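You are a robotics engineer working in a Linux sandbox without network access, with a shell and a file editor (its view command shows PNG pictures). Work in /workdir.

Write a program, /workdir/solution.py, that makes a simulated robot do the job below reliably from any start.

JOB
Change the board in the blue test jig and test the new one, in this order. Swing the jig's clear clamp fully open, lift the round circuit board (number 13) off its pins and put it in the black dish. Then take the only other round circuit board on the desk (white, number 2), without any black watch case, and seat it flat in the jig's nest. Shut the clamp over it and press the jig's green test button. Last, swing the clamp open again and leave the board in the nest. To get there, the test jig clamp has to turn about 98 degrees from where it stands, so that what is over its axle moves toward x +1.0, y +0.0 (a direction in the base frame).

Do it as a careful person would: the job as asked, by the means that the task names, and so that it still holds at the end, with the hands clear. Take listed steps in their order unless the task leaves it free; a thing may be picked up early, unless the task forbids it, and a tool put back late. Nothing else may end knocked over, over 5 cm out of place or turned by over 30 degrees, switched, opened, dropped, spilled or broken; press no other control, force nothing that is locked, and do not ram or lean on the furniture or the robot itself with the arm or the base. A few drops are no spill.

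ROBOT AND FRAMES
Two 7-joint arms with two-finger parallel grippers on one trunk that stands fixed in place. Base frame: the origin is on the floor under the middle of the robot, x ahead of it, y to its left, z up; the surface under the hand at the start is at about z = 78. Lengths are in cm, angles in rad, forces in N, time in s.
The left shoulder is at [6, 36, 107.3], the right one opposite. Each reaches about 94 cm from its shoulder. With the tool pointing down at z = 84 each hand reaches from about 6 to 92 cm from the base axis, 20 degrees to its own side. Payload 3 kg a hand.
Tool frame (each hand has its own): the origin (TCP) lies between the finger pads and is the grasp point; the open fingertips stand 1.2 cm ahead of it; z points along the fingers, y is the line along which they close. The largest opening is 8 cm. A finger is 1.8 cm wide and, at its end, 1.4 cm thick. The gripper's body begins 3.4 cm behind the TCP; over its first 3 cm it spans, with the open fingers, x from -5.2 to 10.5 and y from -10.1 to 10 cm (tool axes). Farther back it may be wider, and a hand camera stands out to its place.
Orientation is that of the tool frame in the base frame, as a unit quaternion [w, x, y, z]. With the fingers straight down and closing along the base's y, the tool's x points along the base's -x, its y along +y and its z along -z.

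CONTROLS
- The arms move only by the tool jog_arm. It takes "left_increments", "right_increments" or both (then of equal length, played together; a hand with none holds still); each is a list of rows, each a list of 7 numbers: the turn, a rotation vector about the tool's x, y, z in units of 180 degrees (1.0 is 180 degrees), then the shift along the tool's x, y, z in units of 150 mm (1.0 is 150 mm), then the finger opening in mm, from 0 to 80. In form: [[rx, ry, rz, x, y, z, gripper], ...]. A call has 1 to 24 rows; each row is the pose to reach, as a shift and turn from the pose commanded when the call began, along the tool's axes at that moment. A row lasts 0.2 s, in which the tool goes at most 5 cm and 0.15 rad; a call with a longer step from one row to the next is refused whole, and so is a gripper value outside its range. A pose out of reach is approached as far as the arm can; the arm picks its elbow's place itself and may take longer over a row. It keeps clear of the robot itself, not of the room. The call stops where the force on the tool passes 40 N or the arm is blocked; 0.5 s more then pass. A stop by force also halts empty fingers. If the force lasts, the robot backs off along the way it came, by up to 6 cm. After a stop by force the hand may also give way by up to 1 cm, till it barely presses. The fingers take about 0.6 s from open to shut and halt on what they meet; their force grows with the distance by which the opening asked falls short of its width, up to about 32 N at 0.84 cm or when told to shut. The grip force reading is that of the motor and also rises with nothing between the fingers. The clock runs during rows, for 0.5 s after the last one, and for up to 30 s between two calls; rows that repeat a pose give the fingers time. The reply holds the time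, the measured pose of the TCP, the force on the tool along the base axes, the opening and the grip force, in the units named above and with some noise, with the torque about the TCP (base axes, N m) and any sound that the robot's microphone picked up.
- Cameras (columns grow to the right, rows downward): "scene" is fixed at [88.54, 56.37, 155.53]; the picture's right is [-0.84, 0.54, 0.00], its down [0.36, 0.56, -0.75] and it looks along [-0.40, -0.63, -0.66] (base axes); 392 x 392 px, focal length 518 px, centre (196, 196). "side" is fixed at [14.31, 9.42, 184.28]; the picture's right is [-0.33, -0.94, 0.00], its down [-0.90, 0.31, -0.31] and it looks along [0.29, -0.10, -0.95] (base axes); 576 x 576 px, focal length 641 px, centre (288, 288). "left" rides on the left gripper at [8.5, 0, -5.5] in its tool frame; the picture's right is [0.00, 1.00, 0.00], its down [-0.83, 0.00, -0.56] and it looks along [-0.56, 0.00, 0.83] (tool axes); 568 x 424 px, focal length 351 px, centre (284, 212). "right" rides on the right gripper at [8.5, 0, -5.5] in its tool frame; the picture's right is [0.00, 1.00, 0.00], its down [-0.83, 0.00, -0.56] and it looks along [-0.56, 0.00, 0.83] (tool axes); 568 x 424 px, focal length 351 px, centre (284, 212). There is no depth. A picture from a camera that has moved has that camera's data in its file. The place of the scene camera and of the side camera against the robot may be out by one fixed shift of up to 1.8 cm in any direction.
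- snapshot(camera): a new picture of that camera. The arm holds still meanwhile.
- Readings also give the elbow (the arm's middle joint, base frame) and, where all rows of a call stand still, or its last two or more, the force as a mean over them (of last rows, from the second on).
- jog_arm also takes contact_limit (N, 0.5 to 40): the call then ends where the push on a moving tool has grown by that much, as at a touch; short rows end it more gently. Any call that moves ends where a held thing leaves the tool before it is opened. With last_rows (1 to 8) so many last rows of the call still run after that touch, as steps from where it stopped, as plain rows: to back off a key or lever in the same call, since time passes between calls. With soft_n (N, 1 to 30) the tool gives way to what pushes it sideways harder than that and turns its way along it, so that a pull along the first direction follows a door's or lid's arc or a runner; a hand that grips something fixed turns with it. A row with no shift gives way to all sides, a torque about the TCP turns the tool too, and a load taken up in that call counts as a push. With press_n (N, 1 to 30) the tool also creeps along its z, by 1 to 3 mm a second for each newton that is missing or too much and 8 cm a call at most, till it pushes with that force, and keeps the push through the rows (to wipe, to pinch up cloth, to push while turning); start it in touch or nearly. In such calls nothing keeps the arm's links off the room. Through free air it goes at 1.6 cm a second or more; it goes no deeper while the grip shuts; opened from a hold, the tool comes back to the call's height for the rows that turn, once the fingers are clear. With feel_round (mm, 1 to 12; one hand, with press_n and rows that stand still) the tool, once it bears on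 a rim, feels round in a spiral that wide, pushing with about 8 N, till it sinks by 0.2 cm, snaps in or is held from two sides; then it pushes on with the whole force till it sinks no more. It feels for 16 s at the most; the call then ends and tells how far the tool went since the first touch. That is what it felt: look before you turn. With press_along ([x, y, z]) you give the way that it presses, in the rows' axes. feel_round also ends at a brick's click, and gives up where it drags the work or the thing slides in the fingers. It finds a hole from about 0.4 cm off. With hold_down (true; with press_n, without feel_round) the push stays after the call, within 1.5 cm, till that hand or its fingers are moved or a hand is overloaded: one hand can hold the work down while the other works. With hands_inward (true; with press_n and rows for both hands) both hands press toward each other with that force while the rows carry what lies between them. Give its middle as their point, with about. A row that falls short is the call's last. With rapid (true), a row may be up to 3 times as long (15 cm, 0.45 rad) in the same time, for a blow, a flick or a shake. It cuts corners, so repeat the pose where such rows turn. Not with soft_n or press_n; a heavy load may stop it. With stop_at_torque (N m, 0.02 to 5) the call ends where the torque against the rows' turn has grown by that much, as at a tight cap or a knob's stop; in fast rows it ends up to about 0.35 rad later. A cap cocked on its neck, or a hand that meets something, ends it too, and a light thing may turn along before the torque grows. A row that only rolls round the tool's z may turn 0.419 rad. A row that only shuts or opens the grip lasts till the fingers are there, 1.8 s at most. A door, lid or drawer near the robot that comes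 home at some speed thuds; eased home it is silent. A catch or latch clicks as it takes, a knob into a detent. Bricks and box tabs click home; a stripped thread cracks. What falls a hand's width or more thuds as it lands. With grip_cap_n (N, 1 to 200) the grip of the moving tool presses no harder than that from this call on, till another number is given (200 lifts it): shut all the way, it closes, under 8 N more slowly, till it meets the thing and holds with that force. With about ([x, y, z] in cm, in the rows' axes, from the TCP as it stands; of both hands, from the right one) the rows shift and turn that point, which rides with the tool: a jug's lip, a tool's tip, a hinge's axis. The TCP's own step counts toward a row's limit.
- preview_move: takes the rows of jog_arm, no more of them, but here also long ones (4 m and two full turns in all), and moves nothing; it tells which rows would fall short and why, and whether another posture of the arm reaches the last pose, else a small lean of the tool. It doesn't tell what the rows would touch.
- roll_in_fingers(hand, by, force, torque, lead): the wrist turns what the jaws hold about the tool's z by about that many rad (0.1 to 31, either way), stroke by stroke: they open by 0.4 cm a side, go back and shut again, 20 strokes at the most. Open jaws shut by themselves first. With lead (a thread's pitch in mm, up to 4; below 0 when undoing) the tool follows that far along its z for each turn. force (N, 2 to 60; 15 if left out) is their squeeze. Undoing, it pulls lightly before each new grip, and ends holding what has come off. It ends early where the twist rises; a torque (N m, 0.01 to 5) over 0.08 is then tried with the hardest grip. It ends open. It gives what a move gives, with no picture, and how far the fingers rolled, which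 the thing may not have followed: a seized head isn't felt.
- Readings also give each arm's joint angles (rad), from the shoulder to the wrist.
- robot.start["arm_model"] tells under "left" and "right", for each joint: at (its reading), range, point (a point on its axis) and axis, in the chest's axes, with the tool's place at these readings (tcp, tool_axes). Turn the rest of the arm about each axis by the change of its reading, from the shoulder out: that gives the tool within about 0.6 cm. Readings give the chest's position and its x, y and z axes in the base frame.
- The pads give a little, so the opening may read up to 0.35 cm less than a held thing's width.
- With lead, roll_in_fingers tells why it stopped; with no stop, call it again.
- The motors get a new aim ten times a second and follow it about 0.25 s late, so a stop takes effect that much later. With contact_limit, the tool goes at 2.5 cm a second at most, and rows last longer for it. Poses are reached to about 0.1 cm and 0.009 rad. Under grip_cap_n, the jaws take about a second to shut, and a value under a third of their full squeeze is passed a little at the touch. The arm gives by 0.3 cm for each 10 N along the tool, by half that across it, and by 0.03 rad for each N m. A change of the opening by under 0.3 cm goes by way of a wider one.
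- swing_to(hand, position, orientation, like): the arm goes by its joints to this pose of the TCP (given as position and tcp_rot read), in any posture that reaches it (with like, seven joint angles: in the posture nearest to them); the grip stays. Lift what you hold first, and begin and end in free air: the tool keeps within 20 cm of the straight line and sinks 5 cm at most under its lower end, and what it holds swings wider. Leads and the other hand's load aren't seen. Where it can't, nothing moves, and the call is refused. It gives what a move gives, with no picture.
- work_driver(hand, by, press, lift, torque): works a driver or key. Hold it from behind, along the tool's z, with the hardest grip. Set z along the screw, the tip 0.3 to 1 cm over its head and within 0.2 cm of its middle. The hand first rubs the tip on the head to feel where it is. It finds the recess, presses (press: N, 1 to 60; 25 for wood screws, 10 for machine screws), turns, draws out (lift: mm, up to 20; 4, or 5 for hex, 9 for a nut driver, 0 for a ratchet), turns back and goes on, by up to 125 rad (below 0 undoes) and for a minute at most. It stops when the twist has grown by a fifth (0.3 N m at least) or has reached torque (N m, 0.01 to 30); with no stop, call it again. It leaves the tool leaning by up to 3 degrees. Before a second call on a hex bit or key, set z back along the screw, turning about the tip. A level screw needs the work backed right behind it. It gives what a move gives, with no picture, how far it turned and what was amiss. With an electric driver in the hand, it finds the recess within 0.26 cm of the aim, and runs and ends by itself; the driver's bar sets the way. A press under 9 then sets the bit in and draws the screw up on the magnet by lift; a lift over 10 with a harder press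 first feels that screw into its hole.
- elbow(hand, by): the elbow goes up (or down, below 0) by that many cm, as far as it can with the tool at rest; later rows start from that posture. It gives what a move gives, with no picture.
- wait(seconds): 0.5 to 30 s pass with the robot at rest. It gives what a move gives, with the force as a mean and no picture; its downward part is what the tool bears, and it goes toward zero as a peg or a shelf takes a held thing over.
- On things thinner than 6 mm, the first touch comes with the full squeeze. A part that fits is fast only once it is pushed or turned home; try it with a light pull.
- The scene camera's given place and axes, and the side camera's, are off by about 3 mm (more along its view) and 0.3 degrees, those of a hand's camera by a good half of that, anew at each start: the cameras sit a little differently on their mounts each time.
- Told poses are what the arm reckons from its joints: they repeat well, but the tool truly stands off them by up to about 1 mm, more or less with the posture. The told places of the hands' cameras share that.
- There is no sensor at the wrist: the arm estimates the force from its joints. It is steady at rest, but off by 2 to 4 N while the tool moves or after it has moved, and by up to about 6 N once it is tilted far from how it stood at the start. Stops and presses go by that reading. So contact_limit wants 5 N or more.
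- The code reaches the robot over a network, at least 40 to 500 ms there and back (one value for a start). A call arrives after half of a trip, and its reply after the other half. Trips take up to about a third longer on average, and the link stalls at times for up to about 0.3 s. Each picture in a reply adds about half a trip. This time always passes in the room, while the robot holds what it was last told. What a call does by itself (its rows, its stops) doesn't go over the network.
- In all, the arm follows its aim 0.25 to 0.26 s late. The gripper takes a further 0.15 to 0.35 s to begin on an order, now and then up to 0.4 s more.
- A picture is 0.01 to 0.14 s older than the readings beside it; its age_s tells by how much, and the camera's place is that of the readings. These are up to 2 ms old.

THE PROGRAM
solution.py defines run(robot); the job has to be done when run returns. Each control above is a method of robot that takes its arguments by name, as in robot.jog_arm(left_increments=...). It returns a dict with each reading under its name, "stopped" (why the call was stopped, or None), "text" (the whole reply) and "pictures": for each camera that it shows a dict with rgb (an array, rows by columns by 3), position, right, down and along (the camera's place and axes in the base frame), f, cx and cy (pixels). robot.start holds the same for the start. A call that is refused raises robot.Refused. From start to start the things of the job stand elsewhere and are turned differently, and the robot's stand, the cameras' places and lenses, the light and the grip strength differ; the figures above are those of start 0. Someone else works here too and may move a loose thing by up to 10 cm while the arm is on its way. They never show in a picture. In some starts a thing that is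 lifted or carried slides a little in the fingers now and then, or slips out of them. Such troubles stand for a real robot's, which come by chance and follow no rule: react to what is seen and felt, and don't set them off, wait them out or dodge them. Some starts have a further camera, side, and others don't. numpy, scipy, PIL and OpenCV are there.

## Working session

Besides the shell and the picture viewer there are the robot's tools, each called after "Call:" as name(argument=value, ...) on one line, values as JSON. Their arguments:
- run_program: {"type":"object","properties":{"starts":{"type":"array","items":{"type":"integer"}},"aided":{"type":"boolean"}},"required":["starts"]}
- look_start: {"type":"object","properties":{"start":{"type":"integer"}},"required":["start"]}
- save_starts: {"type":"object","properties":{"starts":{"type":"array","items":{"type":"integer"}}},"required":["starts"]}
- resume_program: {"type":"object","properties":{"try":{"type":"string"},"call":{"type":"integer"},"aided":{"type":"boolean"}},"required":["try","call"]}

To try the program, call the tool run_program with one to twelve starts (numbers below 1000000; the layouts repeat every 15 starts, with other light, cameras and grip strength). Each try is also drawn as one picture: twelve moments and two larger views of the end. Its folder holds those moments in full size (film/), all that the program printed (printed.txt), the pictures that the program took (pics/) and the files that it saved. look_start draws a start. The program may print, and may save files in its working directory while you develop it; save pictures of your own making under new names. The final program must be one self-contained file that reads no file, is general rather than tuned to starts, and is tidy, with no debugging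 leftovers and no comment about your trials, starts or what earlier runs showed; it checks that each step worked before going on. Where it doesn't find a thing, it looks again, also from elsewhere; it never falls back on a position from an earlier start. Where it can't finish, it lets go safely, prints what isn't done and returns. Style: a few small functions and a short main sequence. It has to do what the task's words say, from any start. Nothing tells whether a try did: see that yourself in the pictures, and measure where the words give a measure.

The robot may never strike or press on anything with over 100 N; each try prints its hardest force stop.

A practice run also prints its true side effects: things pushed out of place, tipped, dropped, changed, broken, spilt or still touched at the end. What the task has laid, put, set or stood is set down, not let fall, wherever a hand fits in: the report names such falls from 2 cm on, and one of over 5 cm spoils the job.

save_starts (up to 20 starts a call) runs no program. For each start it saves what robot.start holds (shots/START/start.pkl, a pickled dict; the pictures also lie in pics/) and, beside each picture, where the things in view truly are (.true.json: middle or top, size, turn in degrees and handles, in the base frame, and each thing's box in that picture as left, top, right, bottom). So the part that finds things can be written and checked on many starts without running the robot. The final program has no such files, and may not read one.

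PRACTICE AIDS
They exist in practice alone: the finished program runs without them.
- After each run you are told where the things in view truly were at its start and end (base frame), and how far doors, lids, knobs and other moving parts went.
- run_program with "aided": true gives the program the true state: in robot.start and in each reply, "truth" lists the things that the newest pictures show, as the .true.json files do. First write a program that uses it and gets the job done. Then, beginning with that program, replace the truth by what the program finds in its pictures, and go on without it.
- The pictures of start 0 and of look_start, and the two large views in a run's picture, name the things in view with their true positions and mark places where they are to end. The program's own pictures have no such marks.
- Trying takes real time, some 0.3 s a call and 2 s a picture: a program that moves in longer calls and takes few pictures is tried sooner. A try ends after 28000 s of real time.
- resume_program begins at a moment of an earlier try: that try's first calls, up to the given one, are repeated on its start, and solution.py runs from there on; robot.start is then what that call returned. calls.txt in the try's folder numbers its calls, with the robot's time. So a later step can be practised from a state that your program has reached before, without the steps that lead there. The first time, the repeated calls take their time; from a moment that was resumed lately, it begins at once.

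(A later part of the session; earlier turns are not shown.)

```bash
cd /workdir && cat b.sh sum.sh lg3.sh; cat src/a_base.py src/d_hand.py
```

```text
#!/bin/bash
cd /workdir; if [ "$1" = final ]; then cat src/[a-y]_*.py | grep -v '^ *LOG(' > solution.py; else cat src/[a-z]_*.py > solution.py; fi; python3 -m py_compile solution.py && wc -l solution.py
#!/bin/bash
cd /workdir; for d in $(ls runs | grep "^$1"); do echo -n "$d: "; grep -E 'lane|check|left the tool|grip False|grip True False|drag|carry high|handed|40 N|find .* None|out of reach|test' runs/$d/log.txt | sed -E 's/#[0-9]+ t=[0-9]+ +//; s/STOP.*left the tool.*/SLIP/; s/STOP.*40 N.*/40N/; s/(check [A-Za-z]+).*/\1/; s/grip (True|False) False.*/miss/; s/find ([a-z]+).*None.*/no-\1/; s/(handed [A-Za-z]+).*/\1/; s/.*out of reach.*/reach/; s/\.00//' | tr '\n' '|'; echo; done
#!/bin/bash
cd /workdir; grep -v -E 'find dish|carry 2|find jig' runs/$1/log.txt | sed -E 's/\[\(\[([^]]*)\], ([-0-9.]*), ([0-9]*)\) \(\[([^]]*)\], ([-0-9.]*), ([0-9]*)\)\]/O(\1;\3) N(\4;\6)/; s/the force on the tool changed by as much as w?/TOUCH/; s/stopped in //; s/  +/ /g' | cut -c1-${2:-200}
"""Changes the circuit board in the test jig and tests the new one.

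Lengths are in cm and angles in degrees, in the robot's base frame unless a comment names another.
"""
import itertools

import cv2
import numpy as np
from scipy.spatial.transform import Rotation

UP = np.array([0.0, 0.0, 1.0])
DOWN = np.diag([-1.0, 1.0, -1.0])
DESK_Z = 78.0
DESK_X, DESK_Y = (18.0, 94.0), (-50.0, 50.0)


def turn(axis, degrees):
    return Rotation.from_euler(axis, degrees, degrees=True).as_matrix()


def heading(degrees):
    return turn('z', degrees)[:, 0]


def bearing(vector):
    return np.degrees(np.arctan2(vector[1], vector[0]))


def wrap(degrees, period=360.0):
    return (degrees + period / 2) % period - period / 2


def apart(a, b):
    """The level distance between two points or poses."""
    return np.linalg.norm(a[:2] - b[:2])


def circle(count, start=0.0, end=360.0):
    """Level unit vectors spread evenly over an arc."""
    angles = np.radians(start + (np.arange(count) + 0.5) * (end - start) / count)
    return np.stack([np.cos(angles), np.sin(angles), np.zeros(count)], axis=1)


def axes_of(poses):
    return Rotation.from_euler('ZYX', poses[..., 3:], degrees=True).as_matrix()


def place(poses, points):
    """Points of a thing in the base frame, for one pose or many. A pose is x, y, z, yaw, pitch, roll."""
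    placed = np.atleast_2d(points) @ np.swapaxes(axes_of(poses), -1, -2) + poses[..., None, :3]
    return placed[..., 0, :] if np.ndim(points) == 1 else placed


def line(a, b, count):
    return np.linspace(a, b, 2 * count + 1)[1::2]


def desk_grid(z, step):
    x, y = np.meshgrid(np.arange(*DESK_X, step), np.arange(*DESK_Y, step))
    return np.stack([x, y, np.full_like(x, z)], axis=-1)


def peaks(scores):
    return scores >= cv2.dilate(scores, np.ones((5, 5)))


def support(contrast):
    """How well an outline is borne out along its whole length; a few strong edges count for little."""
    return np.sqrt(np.clip(contrast, 0, None)).mean(axis=-1)


def maximise(score, guess, spread, rounds=14, trials=160):
    """Cross-entropy search; score gives one number for each row of parameters.

    spread is the reach of each of the first parameters, or rows that tell the directions to search in."""
    rng = np.random.default_rng(0)
    ways = np.diag(spread) if np.ndim(spread) == 1 else np.array(spread)
    ways = np.pad(ways, ((0, 0), (0, len(guess) - ways.shape[1])))
    best, reach = np.array(guess, float), np.ones(len(ways))
    for _ in range(rounds):
        steps = reach * rng.uniform(-1, 1, (trials, len(ways)))
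        steps[0] = 0
        scores = score(best + steps @ ways)
        order = np.argsort(-scores)
        best = best + steps[order[0]] @ ways
        reach = np.clip(2 * steps[order[:8]].std(axis=0), 0.45 * reach, 0.9 * reach)
    return best, scores[order[0]]


class View:
    """A picture and its camera."""

    def __init__(self, picture, origin=None):
        self.rgb = cv2.GaussianBlur(np.asarray(picture['rgb'], np.float32), (0, 0), 0.6)
        self.grey = self.rgb.mean(axis=2)
        self.value = self.rgb.max(axis=2)
        red, green, blue = np.moveaxis(np.log(self.rgb + 15), 2, 0)
        white = blue >= np.quantile(blue, 0.93)
        self.light, self.yellow, self.green = (channel - np.median(channel[white]) for channel in (
            (red + green + blue) / 3, (red + green) / 2 - blue, green - red))
        self.axes = np.array([picture[name] for name in ('right', 'down', 'along')], float)
        self.axes /= np.linalg.norm(self.axes, axis=1, keepdims=True)
        self.origin = np.array(picture['position'] if origin is None else origin, float)
        self.focal = picture['f']
        self.middle = np.array([picture['cx'], picture['cy']]) - 0.5

    def pixels(self, points):
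        local = (points - self.origin) @ self.axes.T
        return self.focal * local[..., :2] / np.maximum(local[..., 2:], 1e-3) + self.middle

    def sees(self, points, margin=0):
        uv = self.pixels(points)
        return np.all((uv >= margin) & (uv <= np.array(self.grey.shape[::-1]) - 1 - margin), axis=-1)

    def at_pixels(self, uv, image=None):
        image = self.grey if image is None else image
        flat = uv.reshape(-1, uv.shape[-2], 2).astype(np.float32)
        values = cv2.remap(image, flat, None, cv2.INTER_LINEAR, borderMode=cv2.BORDER_REPLICATE)
        return values.reshape(uv.shape[:-1] + image.shape[2:])

    def at(self, points, image=None):
        return self.at_pixels(self.pixels(points), image)

    def edge(self, inner, outer, image=None, reach=1.0):
        """Contrast across edges: how much brighter it is a pixel toward inner than a pixel toward outer."""
        a, b = self.pixels(inner), self.pixels(outer)
        step = reach * (a - b) / (np.linalg.norm(a - b, axis=-1, keepdims=True) + 1e-9)
        return self.at_pixels((a + b) / 2 + step, image) - self.at_pixels((a + b) / 2 - step, image)

    def blobs(self, image, z, radius, count):
        """The places on level z where a spot of about this radius stands out most in the image."""
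        points = desk_grid(z, radius / 2.5)
        level = self.at(points, image)
        spots = cv2.GaussianBlur(level, (0, 0), 1.3) - cv2.GaussianBlur(level, (0, 0), 3.2)
        found = peaks(spots) & self.sees(points, 3)
        return points[found][np.argsort(-spots[found])[:count]]


# ---------------------------------------------------------------- the hands

TRAVEL_Z = DESK_Z + 17.0
ELBOW_UP = [0.0, -0.37, 0.0, 2.49, 0.0, 1.02, 0.0]


class Unfinished(Exception):
    """The job cannot go on."""


def leaning(yaw, lean):
    """Tool axes with the fingers down and the wrist leaning back from the heading yaw, toward the camera."""
    return turn('z', yaw) @ turn('y', -lean) @ DOWN


def above(position, axes, distance):
    """A tool pose above the given one; a hand that leans far also backs off, so that its camera keeps the place in view."""
    return position + distance * (axes @ [-0.31, 0.0, -0.95] if axes[2, 0] < -0.3 else UP), axes


def straight(start, end, step):
    """Tool poses along the straight line from one to another."""
    shift, swing = end[0] - start[0], Rotation.from_matrix(start[1].T @ end[1]).as_rotvec()
    count = int(max(np.linalg.norm(shift) / step, np.linalg.norm(swing) / 0.12)) + 1
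    return [(start[0] + share * shift, start[1] @ Rotation.from_rotvec(share * swing).as_matrix())
            for share in np.arange(1, count + 1) / count]


class Hand:
    def __init__(self, robot, name):
        self.robot, self.name, self.side = robot, name, 1 if name == 'left' else -1
        self.shoulder = np.array([6.0, 36.0 * self.side])
        self.read(robot.start)
        self.gap = min(self.opening, 8.0)
        self.camera = camera_place(robot.start['pictures'][name], self.opening)
        self.load = None

    def read(self, reply):
        w, x, y, z = reply[self.name + '_tcp_rot']
        self.position = np.array(reply[self.name + '_position'], float)
        self.axes = Rotation.from_quat([x, y, z, w]).as_matrix()
        self.opening = reply[self.name + '_finger_gap']
        self.twisted = abs(reply[self.name + '_joint angles'][2]) > 0.6

    def rows(self, poses):
        rows = [[*Rotation.from_matrix(self.axes.T @ axes).as_rotvec() / np.pi,
                 *(position - self.position) @ self.axes / 15, 10 * self.gap] for position, axes in poses]
        return {self.name + '_increments': np.array(rows).tolist()}

    def reaches(self, position, axes):
        """Tells whether the arm could come down on this pose from where it is."""
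        reply = self.robot.preview_move(**self.rows([above(position, axes, 8), (position, axes)]))
        return f'{self.name} hand would fall short' not in reply

    def follow(self, poses, **options):
        """Goes through the poses, one row each; tells whether the hand got there."""
        for first in range(0, len(poses), 24):
            reply = self.robot.jog_arm(**self.rows(poses[first:first + 24]), **options)
            self.read(reply)
            position, axes = poses[:first + 24][-1]
            turned = Rotation.from_matrix(self.axes.T @ axes).magnitude()
            if reply['stopped'] or np.linalg.norm(position - self.position) > 0.7 or turned > 0.025:
                return False
        return True

    def move(self, position, axes=None, step=3.5, rest=2, **options):
        """Goes in a straight line, gently with a load, and rests there; tells whether the hand got there."""
        end = position, self.axes if axes is None else axes
        poses = straight((self.position, self.axes), end, min(step, 1.5) if self.load else step)
        return self.follow(poses + poses[-1:] * rest, **options)

    def rise(self, height):
        return self.move(self.position + height * UP, step=1.0)

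    def descend(self, position, axes):
        """Comes down on a pose in short stages, each making up for what the last missed; stops at a touch."""
        return all(self.move(position + height * UP, axes, step=0.6, contact_limit=8) for height in (1.5, 1.0, 0.5, 0.0))

    def settle(self):
        """Presses down lightly and feels round till what the hand holds sinks home."""
        self.move(self.position, press_n=5, feel_round=2, press_along=(-UP @ self.axes).tolist())

    def travel(self, position, axes):
        """Goes up, across above the things on the desk, and down."""
        way = []
        if apart(position, self.position) > 8 or np.trace(self.axes.T @ axes) < 2.5:
            if position[2] < TRAVEL_Z - 0.5:
                way.insert(0, (np.append(position[:2], TRAVEL_Z), axes))
            if self.position[2] < TRAVEL_Z - 0.5:
                way.insert(0, (np.append(self.position[:2], TRAVEL_Z), None))
        last = {'contact_limit': 10} if position[2] < TRAVEL_Z - 3 else {}
        return all(self.move(*pose) for pose in way) and self.move(position, axes, **last)

    def grip(self, gap, **options):
        """Sets the fingers and waits till they stand still."""
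        self.gap = gap
        for _ in range(4):
            before = self.opening
            self.move(self.position, rest=4, **options)
            if abs(self.opening - gap) < 0.08 or abs(self.opening - before) < 0.03:
                break

    def pinch(self, width, force):
        """Shuts the fingers; tells whether something of this width is between them."""
        self.grip(0, grip_cap_n=force)
        return abs(self.opening - width) < 0.25

    def let_go(self):
        """Opens the fingers just enough, and lifts them clear."""
        self.grip(min(self.opening + 0.45, 8.0))
        self.load = None
        self.rise(4.0)

    def view(self):
        return View(self.robot.snapshot(camera=self.name)['pictures'][self.name], self.position + self.axes @ self.camera)

    def look(self, target, distance, yaw=0.0, elevation=None):
        """A picture of the target, taken along the heading yaw: steeply near the trunk, less so far from it."""
        axes = leaning(yaw, 56 - (elevation or np.interp(np.hypot(*target[:2]), [30, 80], [80, 60])))
        self.gap = self.gap if self.load else 8.0
        self.travel(target[:3] - axes @ (CAMERA_PLACE + distance * CAMERA_AXES[2]), axes)
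        return self.view()

    def park(self):
        """Takes an empty hand out of the way, and untwists its arm there."""
        aside = np.array([48.0, 36.0 * self.side, DESK_Z + 28])
        if self.load:
            return
        if np.linalg.norm(self.position - aside) > 2:
            self.travel(aside, DOWN)
        if self.twisted and self.position[2] > aside[2] - 5:
            self.read(self.robot.swing_to(hand=self.name, position=aside.tolist(), orientation=[0, 0, 1, 0], like=ELBOW_UP))


# ---------------------------------------------------------------- holding a board

STEEP, LOW = 12.0, 3.5
LEAN = 21
CARRY_Z = DESK_Z + JIG_HEIGHT + 2.6
BOARD_GRIP_N = 15
RIM_AHEAD = 0.75
MEETING_POINT = np.array([45.0, 0.0, TRAVEL_Z])
FINGER_EDGE = np.array([0.9, 0.0, 1.2])
HAND_OUTLINE = np.array([[x, y, 1.2] for x in (-0.9, 0.9) for y in (-3, 3)]
                        + [[x, y, z] for x, z in ((9.9, -4.7), (-5.2, -3.4)) for y in (-3, 0, 3)]
                        + [[x, y, -3.4] for x in (-2.5, 2.5) for y in range(-10, 11, 2)])


def clashes(position, axes, jig):
    """Tells whether a part of a hand at this pose would meet the desk, the jig or its open clamp."""
    outline = (position + HAND_OUTLINE @ axes.T - jig[:3]) @ axes_of(jig)
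    return any(np.all((outline > low) & (outline < high), axis=1).any() for low, high in OBSTACLES)


class BatteryGrip:
    """A way to hold a board by its battery with the fingers' lowest edges, clear of its other parts."""

    def __init__(self, board, side, edge, width, handicap, lean):
        self.side, self.width, self.handicap, self.lean = side, width, handicap, lean
        self.edge = board.battery + [*edge, 0.14]

    def tool_pose(self, pose):
        axes = axes_of(pose) @ leaning(self.side, self.lean)
        return place(pose, self.edge) - axes @ FINGER_EDGE, axes


class RimGrip:
    """A way to hold a board that lies upside down or wedged: with the fingers straight down on both sides of its rim."""
    width = 2 * BOARD_RADIUS

    def __init__(self, yaw):
        self.yaw = yaw

    def tool_pose(self, pose):
        return pose[:3] + RIM_AHEAD * UP, leaning(self.yaw, 0)


def grips(hand, board, pose, jig):
    """The grips that the hand can get at, the handiest first: the most upright one from each side of the battery, then the rim."""
    def clear(grip, slack=0.0):
        position, axes = grip.tool_pose(pose)
        return not clashes(position + slack * UP, axes, jig)

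    found = []
    for way in ((180, (-0.32, 0), BATTERY_WIDTH, 0), (0, (-1.1, 0), BATTERY_WIDTH, 40),
                (-90, (0, 0.62), BATTERY_LENGTH, 40), (90, (0, -0.62), BATTERY_LENGTH, 40)):
        found += list(filter(clear, (BatteryGrip(board, *way, LEAN + more) for more in (0, 5, 11))))[:1]
    found.sort(key=lambda grip: abs(wrap(pose[3] + grip.side - jig[3])) + grip.handicap)
    yaws = jig[3] + np.array([0, 45, -45, 90]) if is_level(pose) else [wrap(bearing(axes_of(pose)[:, 2]), 180)]
    found = ([] if is_upside_down(pose) else found) + [grip for grip in map(RimGrip, yaws) if clear(grip, 0.6)]
    return (grip for grip in found if hand.reaches(*grip.tool_pose(pose)))


class Load:
    """A board in a hand."""

    def __init__(self, hand, grip, pose):
        self.hand, self.grip, self.by_rim = hand, grip, isinstance(grip, RimGrip)
        self.taken_at = hand.position, hand.axes
        self.keep(pose)

    def keep(self, pose):
        self.offset, self.axes = (pose[:3] - self.hand.position) @ self.hand.axes, self.hand.axes.T @ axes_of(pose)

    def pose(self):
        angles = Rotation.from_matrix(self.hand.axes @ self.axes).as_euler('ZYX', degrees=True)
        return np.append(self.hand.position + self.hand.axes @ self.offset, angles)

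    def pass_to(self, hand):
        pose = self.pose()
        self.hand.load, self.hand, hand.load = None, hand, self
        self.keep(pose)

    def refit(self, board, view):
        """Follows what the board has shifted in the fingers, as far as the hand's picture can tell."""
        pose, across = self.pose(), self.hand.axes[:, 1]
        fitted = board.fit([view], pose, [[*0.15 * across, 0], [0, 0, 0.25, 0], [0, 0, 0, 3]])
        LOG('refit', (fitted - pose)[:3] @ axes_of(pose), fitted[3] - pose[3], np.array([*map(support, board.contrast(view, fitted, 1.3))]))
        if board.match([view], fitted) > 1.2:
            self.keep(fitted)

    def level_at(self, target, yaw):
        """The tool's pose that holds the board at the target as it is to lie, with the hand on the heading yaw."""
        axes = leaning(yaw, 0) if self.by_rim else turn('z', yaw - self.grip.side) @ self.axes.T
        return target - axes @ self.offset, axes

    def carry(self, position, axes, jig):
        """Goes just over the jig's height and round the clamp, so that a board that slips has not far to fall."""
        hand = self.hand
        if self.pose()[2] < CARRY_Z - 0.3 and not hand.rise(CARRY_Z - self.pose()[2]):
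            return False
        start, end, across = (hand.position, hand.axes), (position, axes), heading(jig[3] + 90)
        beside = position + np.clip((hand.position - position) @ across, -15, 15) * across, axes
        for way in ([start, end], [start, beside, end]):
            if not any(clashes(*pose, jig) for leg in zip(way, way[1:]) for pose in straight(*leg, 1.0)):
                LOG('carry', len(way))
                return all(hand.move(*pose) for pose in way[1:])
        LOG('carry high')
        return hand.travel(position, axes)

    def put_back(self):
        if self.hand.travel(*above(*self.taken_at, LOW)):
            self.hand.descend(*self.taken_at)
        self.hand.let_go()
```

```bash
cd /workdir && cat src/b_vision.py src/c_things.py
```

```text
# ---------------------------------------------------------------- hand cameras

CAMERA_PLACE = np.array([8.5, 0.0, -5.5])
CAMERA_AXES = np.array([[0.0, 1.0, 0.0], [-0.8269, 0.0, -0.5623], [-0.5623, 0.0, 0.8269]])


def camera_place(picture, opening):
    """Where a hand camera really sits in the tool's frame, from the edges of the open fingers' dark pads."""
    view = View(picture)
    share = np.linspace(0, 1, 16)[:, None]
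    points, normals = [], []
    for side in (-1, 1):
        y = opening / 2
        for a, b, outward in (((0.88, y + 0.92, 0.9), (0.88, y + 0.932, -0.4), (0, 0.01, 0)),
                              ((0.65, y + 0.73, -0.639), (-0.65, y + 0.73, -0.639), (0, 0, -0.01))):
            points.append((np.array(a) * (1 - share) + np.array(b) * share) * [1, side, 1])
            normals.append(np.tile(np.array(outward) * [1, side, 1], (len(share), 1)))
    points = (np.vstack(points) - CAMERA_PLACE) @ CAMERA_AXES.T
    normals = np.vstack(normals) @ CAMERA_AXES.T

    def score(shifts):
        local = points - shifts[:, None]
        contrast = view.edge(view.origin + (local + normals) @ view.axes, view.origin + (local - normals) @ view.axes,
                             reach=reach)
        return np.sqrt(np.clip(contrast, 0, None)).mean(axis=1)

    reach = 2.5
    shift, _ = maximise(score, np.zeros(3), [0.4, 0.4, 0.6], rounds=5, trials=3000)
    reach = 1.0
    return CAMERA_PLACE + maximise(score, shift, [0.08, 0.08, 0.2])[0] @ CAMERA_AXES


# ---------------------------------------------------------------- the jig
# Its pose is the middle of the top of the nest's ring, with x toward the clamp's hinge.

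JIG_HEIGHT = 4.4
RING_RADIUS, BUTTON_RADIUS = 2.38, 0.78
FLASH, TEST, ERASE = np.array([[-8.3, 1.4, -0.03], [-8.3, -3.0, -0.03], [-8.3, -7.4, -0.03]])
DISPLAY = np.array([-5.4, -3.0, -0.5])
PANEL = np.array([[x, y, -0.5] for x, y in [(-8.3, -0.8), (-8.3, -5.2), (-11.5, 1.5), (-11.5, -7.5), (-5.4, -8.6),
                                            (-5.4, 2.6), (-2.5, -5), (-2.5, -8), (2.5, -6)]])
HINGE, KNOB, KNOB_RADIUS = np.array([3.6, 0.0, 1.2]), np.array([-6.0, 0.0, 1.7]), 0.8
SHUT, OPEN = 0.0, 100.0
SEAT = np.array([-0.06, 0.0, 0.05])
FREE_SPOT = np.array([-2.0, -7.0, 0.3])
OBSTACLES = [([-200, -200, -50], [200, 200, -JIG_HEIGHT - 0.3]), ([-15.7, -11, -5], [5.3, 5, -0.3]),
             ([3.4, -3.8, 0], [9, 3.8, 5.8]), ([4.6, -3.8, 0], [9, 3.8, 8.6])]


def spin(points, step):
    """Poses at each of the points, in every yaw."""
    return np.array([[*point, yaw, 0, 0] for point in points for yaw in np.arange(-180, 180, step)]).reshape(-1, 6)


def ranked(fits, least):
    """The distinct poses that score more than least, the best first."""
    poses = [pose for pose, score in sorted(fits, key=lambda fit: -fit[1]) if score > least]
    return [pose for i, pose in enumerate(poses) if all(apart(pose, other) > 3 for other in poses[:i])]


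def jig_likeness(view, poses):
    """How clearly the three coloured buttons and the lit display stand out from an evenly dark panel."""
    def stands_out(image, points, usual):
        panel = np.quantile(view.at(place(poses, PANEL), image), 0.85, axis=-1)
        return np.clip(view.at(place(poses, points), image).mean(axis=-1) - panel, 0, None) / usual

    spot = 0.5 * circle(6)
    parts = [stands_out(view.green, TEST + spot, 0.5), stands_out(view.yellow, FLASH + spot, 0.8),
             stands_out(view.light, ERASE + spot, 1.0),
             stands_out(view.green, DISPLAY + line([0, -3.5, 0], [0, 3.5, 0], 14), 0.3)]
    return np.min(parts, axis=0) + 0.2 * np.mean(parts, axis=0)


def jig_candidates(view):
    poses = spin(view.blobs(view.green, DESK_Z + JIG_HEIGHT, 0.8, 25), 3)
    if not len(poses):
        return []
    poses[:, :3] = place(poses, -TEST)
    pose, score = maximise(lambda rows: jig_likeness(view, rows), poses[np.argmax(jig_likeness(view, poses))],
                           [0.5, 0.5, 0, 4], 6)
    return ranked([(pose, score)], 0.6)


def fit_jig(views, guess, buttons=(FLASH, TEST, ERASE)):
    """The pose that puts the rims of the ring and the buttons on edges, or None; without buttons the yaw is kept."""
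    normals = np.vstack([circle(60)] + [circle(20)] * len(buttons))
    rims = np.vstack([RING_RADIUS * circle(60)] + [button + BUTTON_RADIUS * circle(20) for button in buttons])

    def contrast(view, poses, reach):
        edges = view.edge(place(poses, rims - normals / 100), place(poses, rims + normals / 100), view.value, reach)
        return edges * view.sees(place(poses, rims), 2)

    pose = guess
    for reach, spread, rounds, trials in ((3, [0.6, 0.6, 0.5, 4], 6, 600), (1, [0.15, 0.15, 0.3, 1], 14, 160)):
        pose, _ = maximise(lambda rows: sum(support(contrast(view, rows, reach)) for view in views),
                           pose, spread if buttons else spread[:3], rounds, trials)
    return pose if np.mean(contrast(views[0], pose, 1.5)[:60] > 8) > 0.7 else None


def clamp_angle(view, jig):
    """The clamp's angle, from the bright edges of its clear plate and the outline of its dark knob."""
    def likeness(angle):
        def ridge(a, b):
            points = place(jig, HINGE + line(a, b, 20) @ turn('y', angle).T)
            aside = np.cross(points - view.origin, points[-1] - points[0])
            aside *= 0.33 / np.linalg.norm(aside, axis=1, keepdims=True)
            left, middle, right = (view.at(points + side * aside, view.light) for side in (-1, 0, 1))
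            return support(middle - np.maximum(left, right))

        knob = place(jig, HINGE + turn('y', angle) @ KNOB)
        outline = KNOB_RADIUS * circle(24)[:, :2] @ np.linalg.svd([knob - view.origin])[2][1:]
        inside, outside = (view.at(knob + size * outline, view.light) for size in (0.8, 1.2))
        sides = np.mean([ridge([-2.5, y, 0], [-6.7, y, 0]) for y in (-2.8, 2.8)])
        return ridge([-6.9, -2.6, 0], [-6.9, 2.6, 0]) + sides + support(outside - inside)

    return max(np.arange(-4, 108, 0.5), key=likeness)


def read_display(view, jig):
    """What the display says, or None."""
    down, across = np.meshgrid(np.linspace(0.85, -0.85, 32), np.linspace(4.0, -4.0, 160), indexing='ij')
    text = view.at(place(jig, DISPLAY + np.stack([down, across, 0 * down], axis=-1).reshape(-1, 3))).reshape(down.shape)

    def cropped(image):
        x, y, width, height = cv2.boundingRect(np.uint8(image >= image.min() / 2 + image.max() / 2))
        return cv2.GaussianBlur(cv2.resize(np.float32(image[y:y + height, x:x + width]), (96, 16)), (0, 0), 1.2).ravel()

    def likeness(words):
        drawn = cv2.putText(np.zeros((90, 700), np.uint8), words, (10, 70), cv2.FONT_HERSHEY_SIMPLEX, 2, 255, 9)
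        return np.corrcoef(cropped(text), cropped(drawn))[0, 1]

    words = max(('READY', 'LID OPEN', 'NO BOARD', 'TEST 2', 'PASS', 'FAIL'), key=likeness)
    return words if likeness(words) > 0.35 else None


# ---------------------------------------------------------------- the boards
# A board's pose is the middle of the top of its disc, with x along the battery toward its taped end.

BOARD_RADIUS = 1.75
BOARD_LEVELS = DESK_Z + 0.8, DESK_Z + JIG_HEIGHT
BATTERY_LENGTH, BATTERY_WIDTH, BATTERY_HEIGHT, TAPE_LENGTH = 2.82, 1.44, 0.43, 0.6


def trace(strokes, count, height=BATTERY_HEIGHT):
    """Points spread along strokes on top of the battery, and the normals to the left of them."""
    corners = [np.column_stack([stroke, np.full(len(stroke), height)]) for stroke in strokes]
    runs = [line(a, b, count) for stroke in corners for a, b in zip(stroke, stroke[1:])]
    normals = np.vstack([np.cross(UP, np.gradient(run, axis=0)) for run in runs])
    return np.vstack(runs), normals / np.linalg.norm(normals, axis=1, keepdims=True)


class Face:
    """One side of a board; contrast gives the strength of each of its outlines in a picture."""

    def match(self, views, poses, reach=1.3):
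        return np.mean([sum(map(support, self.contrast(view, poses, reach))) for view in views], axis=0)

    def fit(self, views, guess, ways):
        """The pose, searched for in the given ways, that best puts outlines and marks where the pictures have them."""
        pose, _ = maximise(lambda rows: self.match(views, rows, 1.7), guess, ways, 5, 300)
        return maximise(lambda rows: self.match(views, rows, 1.0), pose, 0.3 * np.array(ways), 11, 120)[0]


class Board(Face):
    """A white disc under a battery that has amber tape round one end, a dark seam along each side and a number on it."""

    def __init__(self, name, battery, label_height, number):
        self.name, self.battery = name, np.array([*battery, 0.0])
        front, half = BATTERY_LENGTH / 2, BATTERY_WIDTH / 2
        back = front - TAPE_LENGTH
        self.tape = trace([np.add(battery, [[back, -half], [back, half], [front, half], [front, -half], [back, -half]])], 7)
        self.seams = trace([np.add(battery, [[-1.25, side], [0.5, side]]) for side in (-half, half)], 12)
        self.number = trace(number, 3, label_height)

    def likeness(self, view, poses):
        """How much a place looks like a white disc with a strip of amber at one end of it; 1 or more is a match."""
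        tape = place(poses, self.battery + line([1.1, -0.6, BATTERY_HEIGHT], [1.1, 0.6, BATTERY_HEIGHT], 5))
        disc = place(poses, np.vstack([1.4 * circle(12, 50, 310), 0.6 * circle(6, 70, 290)]))
        yellow, amber = view.at(disc, view.yellow), view.at(tape, view.yellow)
        taped = np.quantile(amber, 0.3, axis=-1) - np.quantile(yellow, 0.85, axis=-1)
        hue = view.at(tape, view.green).mean(axis=-1) / np.maximum(amber.mean(axis=-1), 0.1)
        tint = np.quantile(np.hypot(yellow, view.at(disc, view.green)), 0.75, axis=-1)
        light = np.quantile(view.at(disc, view.light), 0.2, axis=-1)
        rim, beyond = (np.log(view.at(place(poses, radius * circle(24)), view.rgb) + 15) for radius in (1.45, 2.15))
        outline = np.quantile(np.abs(rim - beyond).max(axis=-1), 0.25, axis=-1)
        parts = np.array([taped / 0.25, (0.35 - np.abs(hue + 0.32)) / 0.17, (0.35 - tint) / 0.17, (light + 1.5) / 0.6])
        return parts.min(axis=0).clip(None, 1) + 0.1 * (parts.clip(None, 3) - 1).sum(axis=0) + np.minimum(outline, 0.4)

    def contrast(self, view, poses, reach):
        """Contrast along the tape's outline, the seams, the number and the disc's rim."""
        def darkness(points, normals):
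            left, middle, right = (view.at(place(poses, points + side * reach * normals), view.light) for side in (-0.12, 0, 0.12))
            return np.minimum(left, right) - middle

        first = np.atleast_2d(poses)[0]
        points, normals = self.tape
        shows_wall = (normals @ ((view.origin - first[:3]) @ axes_of(first)) > 0) & (normals[:, 0] > -0.5)
        points = points - 0.28 * np.outer(shows_wall, UP)
        tape = view.edge(place(poses, points - normals / 100), place(poses, points + normals / 100), view.yellow, reach)
        inner, outer = (place(poses, (BOARD_RADIUS + side) * circle(60)) for side in (-0.01, 0.01))
        rim = np.maximum(view.edge(inner, outer, view.light, reach), 0) - view.edge(inner, outer, view.yellow, reach)
        return tape, darkness(*self.seams), darkness(*self.number), rim

    def is_at(self, views, pose):
        """Tells whether this board, and not the other one, is at the pose; the last picture is a close one."""
        tape, _, number, rim = np.transpose([[*map(support, self.contrast(view, pose, 1.3))] for view in views])
        likeness = max(self.likeness(view, pose) for view in views)
        other = NEW if self is OLD else OLD
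        rival = other.match(views, other.fit(views, pose, np.diag([0.2, 0.2, 0.3, 30])))
        return (tape.max() > 0.45 and number[-1] > 0.15 and rim[-1] > 0.33 and likeness > 1.1
                and self.match(views, pose) > max(1.28, rival + 0.15))

    def candidates(self, view, near=np.zeros(2), within=np.inf):
        """Places within a distance of near that look like the board, the likeliest first."""
        def by_tape(poses):
            return np.concatenate([place(poses, -self.battery - [1.1, 0, BATTERY_HEIGHT]), poses[..., 3:]], axis=-1)

        def likeness(poses):
            return self.likeness(view, by_tape(poses))

        def aligned(pose):
            ways = [maximise(lambda rows: self.match([view], by_tape(rows), 2), pose + [0, 0, 0, yaw, 0, 0], [0.4, 0.4, 0, 45], 3, 400)
                    for yaw in (0, 180)]
            return by_tape(max(ways, key=lambda way: way[1])[0])

        rough = []
        for level in BOARD_LEVELS:
            tapes = view.blobs(view.yellow, level + BATTERY_HEIGHT, 0.55, 2000)
            poses = spin(tapes[np.linalg.norm(tapes[:, :2] - near[:2], axis=1) < within][:300], 15)
            if len(poses):
                scores = likeness(poses).reshape(-1, 24)
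                best = poses.reshape(-1, 24, 6)[np.arange(len(scores)), scores.argmax(axis=1)]
                rough += [maximise(likeness, pose, [0.3, 0.3, 0, 15], 4, 60) for pose in best[np.argsort(-scores.max(axis=1))[:16]]]
        fits = [self.fit([view], pose, lying(view, pose, 0.7)) for pose in (aligned(pose) for pose, score in rough if score > 0.7)]
        return ranked([(pose, self.match([view], pose) + self.likeness(view, pose) / 2) for pose in fits], 1.85)


class Underside(Face):
    """Either board when it lies upside down: a black disc in a pale ring."""

    def contrast(self, view, poses, reach):
        def outward(radius, z):
            inner, outer = (place(poses, (radius + side) * circle(48) + z * UP) for side in (-0.01, 0.01))
            return view.edge(outer, inner, view.light, reach)

        return outward(1.2, -0.25), np.abs(outward(BOARD_RADIUS, -0.1))

    def likeness(self, view, poses):
        """How much paler the ring is than the disc; the ring round a watch's black face is red, and does not count."""
        disc, ring = (place(poses, radius * circle(32) - 0.2 * UP) for radius in (0.9, 1.48))
        paler = np.quantile(view.at(ring, view.light), 0.3, axis=-1) - np.quantile(view.at(disc, view.light), 0.7, axis=-1)
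        return np.where(np.median(view.at(ring, view.green), axis=-1) > -0.25, paler, -1)

    def is_at(self, views, pose):
        outlines = np.array([[*map(support, self.contrast(view, pose, 1.3))] for view in views])
        return np.all(outlines > [0.72, 0.42]) and all(self.likeness(view, pose) > 0.5 for view in views)

    def candidates(self, view, near=np.zeros(2), within=np.inf):
        """Places within a distance of near that look like it, the likeliest first."""
        spots = [spot for level in BOARD_LEVELS for spot in view.blobs(-view.light, level, 1.2, 300) if apart(spot, near) < within]
        rough = [maximise(lambda rows: self.likeness(view, rows), [*spot, 0, 0, 180], [0.5, 0.5], 2, 30) for spot in spots]
        rough.sort(key=lambda fit: -fit[1])
        fits = [self.fit([view], pose, np.diag([0.6, 0.6, 0.6, 0, 35, 35])) for pose, _ in rough[:12]]
        return ranked([(pose, self.match([view], pose)) for pose in fits if self.is_at([view], pose)], 0)


def lying(view, pose, depth):
    """The ways in which a level board may differ from a guess: across the desk, along the line of sight, in yaw."""
    ray = (pose[:3] - view.origin) / np.linalg.norm(pose[:3] - view.origin)
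    return [[0.3, 0, 0, 0], [0, 0.3, 0, 0], [*depth * ray, 0], [*0.4 * heading(pose[3] - 90), 20]]


def is_level(pose):
    return abs(axes_of(pose)[2, 2]) > 0.98


def is_upside_down(pose):
    return axes_of(pose)[2, 2] < 0


OLD = Board('old board', (0.01, -0.3), 0.5, [
    [(-0.48, -0.1), (-0.01, -0.12)],
    [(-0.46, -0.28), (-0.44, -0.41), (-0.34, -0.54), (-0.25, -0.51), (-0.22, -0.41), (-0.15, -0.48), (-0.04, -0.53),
     (0.02, -0.46), (-0.04, -0.34)]])
NEW = Board('new board', (0.1, 0.105), 0.43, [
    [(-0.3, -0.07), (-0.33, 0.26), (-0.19, 0.21), (-0.09, 0.01), (0.04, -0.08), (0.17, -0.06), (0.22, 0.07), (0.14, 0.19)],
    [(-0.45, 0.58), (-0.15, 0.58), (0.17, 0.58)]])
UNDERSIDE = Underside()


def face_up(board, pose):
    return UNDERSIDE if is_upside_down(pose) else board


# ---------------------------------------------------------------- the dish
# Its pose is the middle of its rim.

DISH_RADIUS, DISH_HEIGHT = 4.4, 2.0


def dish_likeness(view, poses):
    """How clearly a black disc of the dish's size stands out, all round, from what lies about it."""
    def sample(points):
        return np.log(view.at(place(poses, points), view.value) + 15)

    inside = np.quantile(sample(np.vstack([radius * circle(20) for radius in (2.9, 3.8)])), 0.7, axis=-1)
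    contrast = sample(5.2 * circle(36)) - np.maximum(sample(3.8 * circle(36)), inside[..., None])
    return support(np.minimum(contrast, 0.5)) / 0.7


def dish_candidates(view):
    points = desk_grid(DESK_Z + DISH_HEIGHT, 0.8)
    scores = dish_likeness(view, spin(points.reshape(-1, 3), 360)).reshape(points.shape[:2]) * view.sees(points, 15)
    return ranked(zip(spin(points[peaks(scores)], 360), scores[peaks(scores)]), 0.75)


def fit_dish(view, near):
    """The pose of the dish, if the picture shows its rim all round within a hand's breadth of near."""
    def contrast(poses, reach):
        inner, outer = (place(poses, (DISH_RADIUS + side) * circle(72)) for side in (-0.01, 0.01))
        return view.edge(outer, inner, np.log(view.value + 15), reach)

    for guess in dish_candidates(view):
        pose, _ = maximise(lambda rows: support(contrast(rows, 3)), guess, [0.8, 0.8], 8)
        if apart(pose, near) < 14 and np.quantile(contrast(pose, 4), 0.25) > 0.2:
            return pose
    return None
```

```bash
cd /workdir && cat src/e_find.py src/f_job.py src/z_dev.py
```

```text
# ---------------------------------------------------------------- finding things

SURVEY = [np.array([x, y, DESK_Z + 2]) for x in (72.0, 42.0) for y in (-30.0, 0.0, 30.0)]


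class Bench:
    """Both hands, and where the things were last seen."""

    def __init__(self, robot):
        self.robot = robot
        self.hands = [Hand(robot, 'left'), Hand(robot, 'right')]
        self.cameras = [name for name in ('side', 'scene') if name in robot.start['pictures']]
        self.seen = {}
        self.nest_view = self.wide_view = None
        self.swerves = itertools.cycle([0, 60, -60, 110, -110])

    def hand_for(self, point):
        """The hand that carries something, else the one on the point's side; the other one makes way."""
        hand, other = sorted(self.hands, key=lambda hand: (not hand.load, hand.side * point[1] < 0))
        other.park()
        if hand.twisted:
            hand.park()
        return hand

    def leads(self, name, candidates):
        """Places to look at: where the thing was last, then what the fixed cameras and a survey of the desk suggest."""
        if name in self.seen:
            yield self.seen[name]
        for yaw in (0, 25):
            for hand in self.hands:
                hand.park()
            views = [View(self.robot.snapshot(camera=camera)['pictures'][camera]) for camera in self.cameras]
            found = [candidates(view) for view in views]
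            yield from (poses[rank] for rank in range(2) for poses in found if rank < len(poses))
            for spot in SURVEY:
                yield from candidates(self.hand_for(spot).look(spot, 30, yaw if spot[1] <= 0 else -yaw))[:2]

    def find(self, name, candidates, examine):
        """The thing's pose, the hand that looks at it and that hand's picture."""
        for lead in self.leads(name, candidates):
            hand = self.hand_for(lead)
            pose, view = examine(hand, lead)
            LOG('find', name, lead, pose, T('circuit board') if 'board' in name else '')
            if pose is not None:
                self.seen[name] = pose
                return pose, hand, view
        raise Unfinished(f'the {name} is nowhere to be seen')

    def jig(self):
        def examine(hand, lead):
            for _ in range(3):
                view = hand.look(place(lead, [-0.5, -1.5, 0]), 22, lead[3], 61)
                found = jig_candidates(view)
                if not found:
                    break
                if apart(found[0], lead) < 1.5 and abs(wrap(found[0][3] - lead[3])) < 6:
                    return fit_jig([view], found[0]), view
                lead = found[0]
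            return None, None

        return self.find('jig', jig_candidates, examine)

    def view_nest(self, hand):
        """Keeps a picture of the nest, taken along the way on which this hand brings a board down."""
        jig = self.seen['jig']
        hand.travel(*above(jig[:3] + 1.6 * UP, leaning(jig[3], LEAN), STEEP))
        self.nest_view = hand.view()

    def dish(self):
        def examine(hand, lead):
            view = hand.look(lead, 26)
            return fit_dish(view, lead), view

        return self.find('dish', dish_candidates, examine)

    def board(self, board):
        """A board that has been in a hand may also lie upside down."""
        def upside_down(view, *where):
            poses = UNDERSIDE.candidates(view, *where) if board.name in self.seen else []
            return [pose for pose in poses if board is OLD or apart(pose, self.seen[OLD.name]) > 3]

        def candidates(view):
            poses = board.candidates(view)
            return poses[:1] + upside_down(view)[:1] + poses[1:]

        def guesses(view, lead):
            yield from board.candidates(view, lead, 20)[:2]
            yield from upside_down(view, lead, 20)[:2]

        def examine(hand, lead):
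            first = self.wide_view = hand.look(np.append(lead[:2], DESK_Z + 3), 25)
            for guess in guesses(first, lead):
                face, grip = face_up(board, guess), next(grips(hand, board, guess, self.seen['jig']), None)
                over = grip and hand.travel(*above(*grip.tool_pose(guess), STEEP))
                view = hand.view() if over else hand.look(guess, 19, 0, 85)
                pose = face.fit([first, view], guess, lying(first, guess, 1.5))
                pose = face.fit([first, view], pose, np.diag([0.3, 0.3, 0.8, 10, 25, 25]))
                LOG('  guess', guess, pose, pose[4:], np.array([*map(support, face.contrast(view, pose, 1.3))]))
                if face.is_at([first, view], pose):
                    return pose, view
            return None, None

        return self.find(board.name, candidates, examine)


# ---------------------------------------------------------------- the job

TRIES = 12


def attempts(what):
    yield from range(TRIES)
    raise Unfinished(f'{TRIES} tries to {what} failed')


def swing_clamp(bench, goal):
    """Swings the clamp by its knob till it is seen to stand at the goal, SHUT or OPEN; gives what the display says then."""
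    def on_knob(angle):
        axes = leaning(jig[3], 15 - 0.25 * angle)
        return place(jig, HINGE + turn('y', angle) @ KNOB) - 0.35 * axes[:, 2], axes

    for _ in attempts('swing the clamp'):
        jig, hand, view = bench.jig()
        angle = clamp_angle(view, jig)
        LOG('clamp', angle, read_display(view, jig))
        angle = SHUT if angle < 3 else OPEN if angle > 94 else angle
        if angle == goal:
            return read_display(view, jig)
        position, axes = on_knob(angle)
        hand.gap = 3.5
        if hand.travel(position + 4 * UP, axes) and hand.descend(position, axes):
            if hand.pinch(2 * KNOB_RADIUS, 4):
                end = goal + 1.5 * np.sign(goal - angle)
                hand.follow([on_knob(step) for step in [*np.linspace(angle, end, 23)[1:], end, end]])
            hand.grip(3.0)
        hand.rise(5.0)


def drag_clear(bench, pose, hand):
    """Draws a board that no grip can get at off the jig or toward the robot, with shut fingers on top of it; each time another way."""
    jig = bench.seen['jig']
    off_jig = pose[:3] - place(jig, DISPLAY)
    way = bearing(off_jig if np.linalg.norm(off_jig) < 16 else -pose[:3]) + next(bench.swerves)
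    position, axes = pose[:3] + (BATTERY_HEIGHT + FINGER_EDGE[2]) * UP, leaning(wrap(way, 180), 0)
    LOG('drag', way)
    if clashes(position + 0.6 * UP, axes, jig) or not hand.reaches(position, axes):
        return
    hand.gap = 0
    if hand.travel(position + 5 * UP, axes):
        hand.descend(position, axes)
    if hand.position[2] < position[2] + 0.8:
        hand.move(hand.position + 3.5 * heading(way), step=0.4, press_n=5, contact_limit=12)
    hand.rise(5.0)


def pick_board(bench, board, seen, hand, steep):
    """Takes a board, in another way if something hides it or stops the hand; hand.load tells whether that worked."""
    face = face_up(board, seen)
    for grip in grips(hand, board, seen, bench.seen['jig']):
        hand.gap = grip.width + 0.9
        if not hand.travel(*above(*grip.tool_pose(seen), LOW)):
            continue
        low = hand.view()
        pose = face.fit([steep, low], seen, lying(steep, seen, 0.7))
        pose = face.fit([steep, low], pose, np.diag([0.15, 0.15, 0.15, 2, 8, 8]))
        LOG('pick', vars(grip).get('side', 'rim'), pose, pose[4:], np.array([*map(support, face.contrast(low, pose, 1.3))]))
        if face.match([low], pose) < 1.0:
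            hand.move(*above(*grip.tool_pose(seen), STEEP))
            high = hand.view()
            if face.match([high], face.fit([high], seen, [0.2, 0.2, 0, 3])) < 1.2:
                return
            continue
        position, axes = grip.tool_pose(pose)
        hand.descend(position, axes)
        arrived = np.linalg.norm(hand.position - position) < 0.25
        if arrived and hand.pinch(grip.width, BOARD_GRIP_N):
            hand.load = Load(hand, grip, pose)
        else:
            hand.grip(grip.width + 0.9)
        LOG('grip', arrived, bool(hand.load), hand.opening, hand.position - position)
        hand.rise(2.6)
        if arrived:
            return
    drag_clear(bench, seen, hand)


def leave_clutter(bench, hand):
    """Sets off with a board from the desk along the lane that is freest of dark things, among which it would be hard to pick up again."""
    pose, jig, view = hand.load.pose(), bench.seen['jig'], bench.wide_view
    lanes = spin([[*pose[:2], DESK_Z + 1]], 15)
    points = place(lanes, np.array([[x, y, 0] for x in range(2, 10) for y in range(-2, 3)]))
    clutter = np.where(view.sees(points), np.interp(view.at(points, view.light), [-1.6, -1.0], [1, 0]), 1).mean(axis=1)
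    way = lanes[np.argmin(clutter - 0.1 * np.cos(np.radians(lanes[:, 3] - bearing(jig - pose)))), 3]
    LOG('lane', way)
    hand.load.carry(hand.position + (CARRY_Z - pose[2]) * UP + 6 * heading(way), hand.axes, jig)


def turn_over(giver, taker):
    """Passes a board that is held by its rim to the other hand, which faces the first and so holds it the other way up."""
    def facing(hand, distance):
        axes = turn('x', -90 * hand.side) @ DOWN @ turn('z', 45)
        return MEETING_POINT - (RIM_AHEAD + distance) * axes[:, 2], axes

    grip = giver.load.grip
    taker.gap = grip.width + 1.2
    met = (taker.travel(*facing(taker, 8)) and giver.travel(*facing(giver, 0))
           and taker.move(*facing(taker, 0), step=0.6, contact_limit=10))
    if met and taker.pinch(grip.width, BOARD_GRIP_N):
        giver.grip(grip.width + 1.2)
        giver.load.pass_to(taker)
    else:
        taker.grip(grip.width + 1.2)
    LOG('handed', met, bool(taker.load), taker.opening, T('circuit board'))
    for hand in sorted((giver, taker), key=lambda hand: bool(hand.load)):
        hand.move(*facing(hand, 8))
        hand.move(MEETING_POINT + [0, (12 if hand.load else 30) * hand.side, 0], DOWN)


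def lay_on_panel(bench, hand):
    """Sets the held board on a bare part of the jig, where it lies flat and the fingers have room."""
    load, jig = hand.load, bench.seen['jig']
    position, axes = load.level_at(place(jig, FREE_SPOT), jig[3])
    if load.carry(position + 2.5 * UP, axes, jig):
        hand.descend(position, axes)
        hand.let_go()


def lay_in_dish(bench, hand):
    """Lowers the held board into the dish as far as the fingers fit; near its shoulder the arm needs the hand upright."""
    def over(dish, height):
        lean = np.interp(apart(dish, hand.shoulder), [25, 44], [-15, LEAN])
        axes = leaning(yaw, lean)
        return dish[:3] + height * UP - axes @ hand.load.offset, axes

    dish, jig = bench.seen['dish'], bench.seen['jig']
    for yaw in hand.side * np.array([0, -45, -90, 45, 0]):
        if hand.reaches(*over(dish, 0)):
            break
    if not hand.load.carry(*above(*over(dish, 0), 4.2), jig):
        return
    found = fit_dish(hand.view(), dish)
    LOG('dish', yaw, found)
    if found is not None and apart(found, dish) > 1.5:
        bench.seen['dish'] = found
        return
    dish = bench.dish()[0] if found is None else found
    if hand.travel(*over(dish, 2.5)):
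        hand.move(*over(dish, -0.1), step=0.4, contact_limit=6)
        hand.let_go()


def lay_in_nest(bench, hand):
    """Measures the ring and the held board with the same camera, and lowers the one into the other."""
    load, jig = hand.load, bench.seen['jig']
    if not load.carry(*above(*load.level_at(jig[:3], jig[3]), LOW), jig):
        return
    low = hand.view()
    jig = fit_jig([low, bench.nest_view], jig, buttons=())
    if jig is None:
        bench.jig()
        bench.view_nest(hand)
        return
    load.refit(NEW, low)
    hand.descend(*load.level_at(place(jig, SEAT) + 0.4 * UP, jig[3]))
    LOG('over nest', hand.name, jig, load.pose() - jig)
    if load.pose()[2] < jig[2] + 1.0:
        hand.settle()
        LOG('nest', load.pose() - jig)
        hand.let_go()


def put_down(bench, board):
    """Lays a held board where it belongs, or where it can be gripped better, and notes where it left the fingers."""
    for hand in [hand for hand in bench.hands if hand.load]:
        load = hand.load
        lay = lay_in_dish if board is OLD else lay_on_panel if load.by_rim else lay_in_nest
        for _ in attempts(f'lay the {board.name} down'):
            if not (hand.load and hand.pinch(load.grip.width, BOARD_GRIP_N)):
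                break
            lay(bench, hand)
            bench.seen[board.name] = load.pose()
        hand.load = None


def open_clamp(bench):
    return swing_clamp(bench, OPEN)


def move_old_board(bench):
    bench.seen[OLD.name] = bench.seen['jig']
    for _ in attempts('put the old board in the dish'):
        dish = bench.dish()[0]
        pose, hand, view = bench.board(OLD)
        if apart(pose, dish) < DISH_RADIUS - BOARD_RADIUS:
            return
        pick_board(bench, OLD, pose, hand, view)
        put_down(bench, OLD)


def seat_new_board(bench):
    """The jig says LID OPEN in place of NO BOARD only when a board lies flat on its pins."""
    for _ in attempts('seat the new board'):
        pose, hand, view = bench.board(NEW)
        bench.view_nest(hand)
        pick_board(bench, NEW, pose, hand, view)
        if hand.load and is_upside_down(pose) and is_level(pose):
            turn_over(hand, next(other for other in bench.hands if other is not hand))
        elif hand.load and apart(pose, bench.seen['jig']) > 24:
            leave_clutter(bench, hand)
        put_down(bench, NEW)
        if apart(bench.seen[NEW.name], bench.seen['jig']) < 3:
            jig, _, view = bench.jig()
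            LOG('check', read_display(view, jig), T('circuit board')[-1:], NEW.fit([view], np.append(jig[:3] + 0.1 * UP, bench.seen[NEW.name][3:]), [0.3, 0.3, 0, 5]) - jig)
            if read_display(view, jig) == 'LID OPEN':
                return


def clamp_new_board(bench):
    """The jig says READY only when its clamp is shut on a board."""
    for _ in attempts('shut the clamp on the new board'):
        if swing_clamp(bench, SHUT) == 'READY':
            return
        open_clamp(bench)
        seat_new_board(bench)


def press_test(bench):
    for attempt in attempts('press the test button'):
        jig, hand, view = bench.jig()
        words = read_display(view, jig)
        LOG('test', words)
        if words in ('TEST 2', 'PASS', 'FAIL'):
            bench.robot.wait(seconds=5)
            return
        if words == 'READY':
            position, axes = place(jig, TEST) + FINGER_EDGE[2] * UP, leaning(jig[3], 0)
            hand.gap = 0
            if hand.travel(position + 4 * UP, axes) and hand.descend(position + 0.4 * UP, axes):
                hand.move(position - min(0.22 + 0.08 * attempt, 0.5) * UP, step=0.25, rest=1, contact_limit=15)
            hand.rise(3.0)


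def release_new_board(bench):
    if open_clamp(bench) != 'LID OPEN':
        seat_new_board(bench)


STEPS = [('open the clamp', open_clamp),
         ('put the old board in the dish', move_old_board),
         ('seat the new board', seat_new_board),
         ('shut the clamp', clamp_new_board),
         ('press the test button', press_test),
         ('open the clamp again', release_new_board)]


def run(robot):
    bench = Bench(robot)
    for done, (_, step) in enumerate(STEPS):
        try:
            step(bench)
        except (Unfinished, robot.Refused) as trouble:
            print(f'Stopped: {trouble}. Not done:', '; '.join(name for name, _ in STEPS[done:]))
            break
    for hand in bench.hands:
        if hand.load:
            hand.load.put_back()
        hand.park()


import pickle, time
REC=[]; TRUTH=[None]
np.set_printoptions(precision=2,suppress=True,linewidth=200)
def T(name,key='centre'):
    return [(t.get(key,t.get('top')),t.get('yaw'),t.get('tilt',t.get('now'))) for t in (TRUTH[0] or []) if t['name']==name]
def LOG(*a):
    f=lambda x: ('%.2f'%x if isinstance(x,(float,np.floating)) else np.array2string(x[:4],precision=2,suppress_small=True).replace('  ',' ') if isinstance(x,np.ndarray) else '['+' '.join(map(f,x))+']' if isinstance(x,list) else str(x))
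    LOGS.append('#%d t=%.0f '%(len(REC),CLOCK[0])+' '.join(map(f,a)))
SLIP=globals().get("SLIP",[0,0]); RNG=np.random.default_rng(); LOGS=[]; CLOCK=[0]
class Spy:
    def __init__(s,robot): s.r=robot; s.start=robot.start; s.Refused=robot.Refused; s.last=robot.start
    def jog_arm(s,**k):
        import sys
        f=sys._getframe(1); names=[]
        while f: names.append(f.f_code.co_name); f=f.f_back
        key=[n for n in k if n.endswith('increments')][0]; rows=np.array(k[key]); slip=False
        if SLIP[0]>0 and 'carry' in names and 'put_back' not in names:
            w,x,y,z=s.last[key.replace('increments','tcp_rot')]; A=Rotation.from_quat([x,y,z,w]).as_matrix()
            lat=np.linalg.norm((rows[:,3:6]@A.T*15)[:,:2],axis=1); hit=np.nonzero((np.diff(lat,prepend=0)>0.5)&(RNG.random(len(lat))<SLIP[1]))[0]
            if len(hit) and hit[0]+4<=len(rows):
                rows=rows[:hit[0]+4]; rows[hit[0]:,6]=10*s.last[key.replace('increments','finger_gap')]+8; k[key]=rows.tolist(); slip=True; SLIP[0]-=1
        r=s.r.jog_arm(**k)
        if slip: r=dict(r,stopped='EMULATED SLIP')
        s.last=r; CLOCK[0]=r['clock']; TRUTH[0]=r.get('truth')
        if r['stopped']:
            h=key[:-10]; w,x,y,z=r[h+'tcp_rot']; A=Rotation.from_quat([x,y,z,w]).as_matrix()
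            LOG('  STOP',r['stopped'][:75],[n for n in names if n not in('follow','move','<genexpr>')][1:3],np.array(r[h+'position']),'z',A[:,2],'y',A[:,1],'F',np.array(r[h+'contact_force']),'T',np.array(r[h+'wrist_torque']),str(np.round(r[h+'joint angles'],1)) if '40 N' in r['stopped'] else '')
        for l in r['text'].split('\n'):
            if l.startswith('heard') or 'short' in l[:200]: LOG('  ',l[:120])
        return r
    def snapshot(s,camera):
        import sys
        r=s.r.snapshot(camera=camera); TRUTH[0]=r.get('truth')
        f=sys._getframe(1); tag=[]
        while f and len(tag)<5: tag.append(f.f_code.co_name); f=f.f_back
        REC.append(dict(pic=r['pictures'][camera],cam=camera,truth=r.get('truth'),tag='<'.join(t for t in tag if t not in('view','look','run','<module>')),
            last={k:v for k,v in s.last.items() if k not in('pictures','text','truth','arm_model')}))
        return r
    def __getattr__(s,n): return getattr(s.r,n)
_run=run
def run(robot):
    try: _run(Spy(robot))
    finally: open('log.txt','w').write('\n'.join(LOGS)+'\n'); pickle.dump(dict(rec=REC,start={k:v for k,v in robot.start.items()}),open('rec.pkl','wb'))
```

```bash
cd /workdir && ls runs/044_start40; grep -n -i 'stop' runs/044_start40/log.txt | cut -c1-260; tail -20 runs/044_start40/printed.txt | cut -c1-300
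```

```text
calls.txt
film
film.png
log.txt
pics
printed.txt
rec.pkl
solution.py
24:#21 t=193   STOP stopped in row 3 (right hand): it sank and bears again, or is held from two [lay_in_nest put_down] [67.35 16.36 84. ] z [ 0.37 -0.02 -0.93] y [0.06 1.  0. ] F [-0.3 1.3 -0.3] T [-0.34 -0.15 -0.18] 
35:#25 t=251   STOP stopped in row 4 (left hand): the force on the tool passed its limit at 40  [run run] [58.43 13.54 83.51] z [-0. 0. -1.] y [-0. 1. 0.] F [-0.1 -0.8 2.8] T [-0.14 0.05 0.03] [ 0.1  0.5  0.3  2.1 -0.3  0.6  0.6]
```

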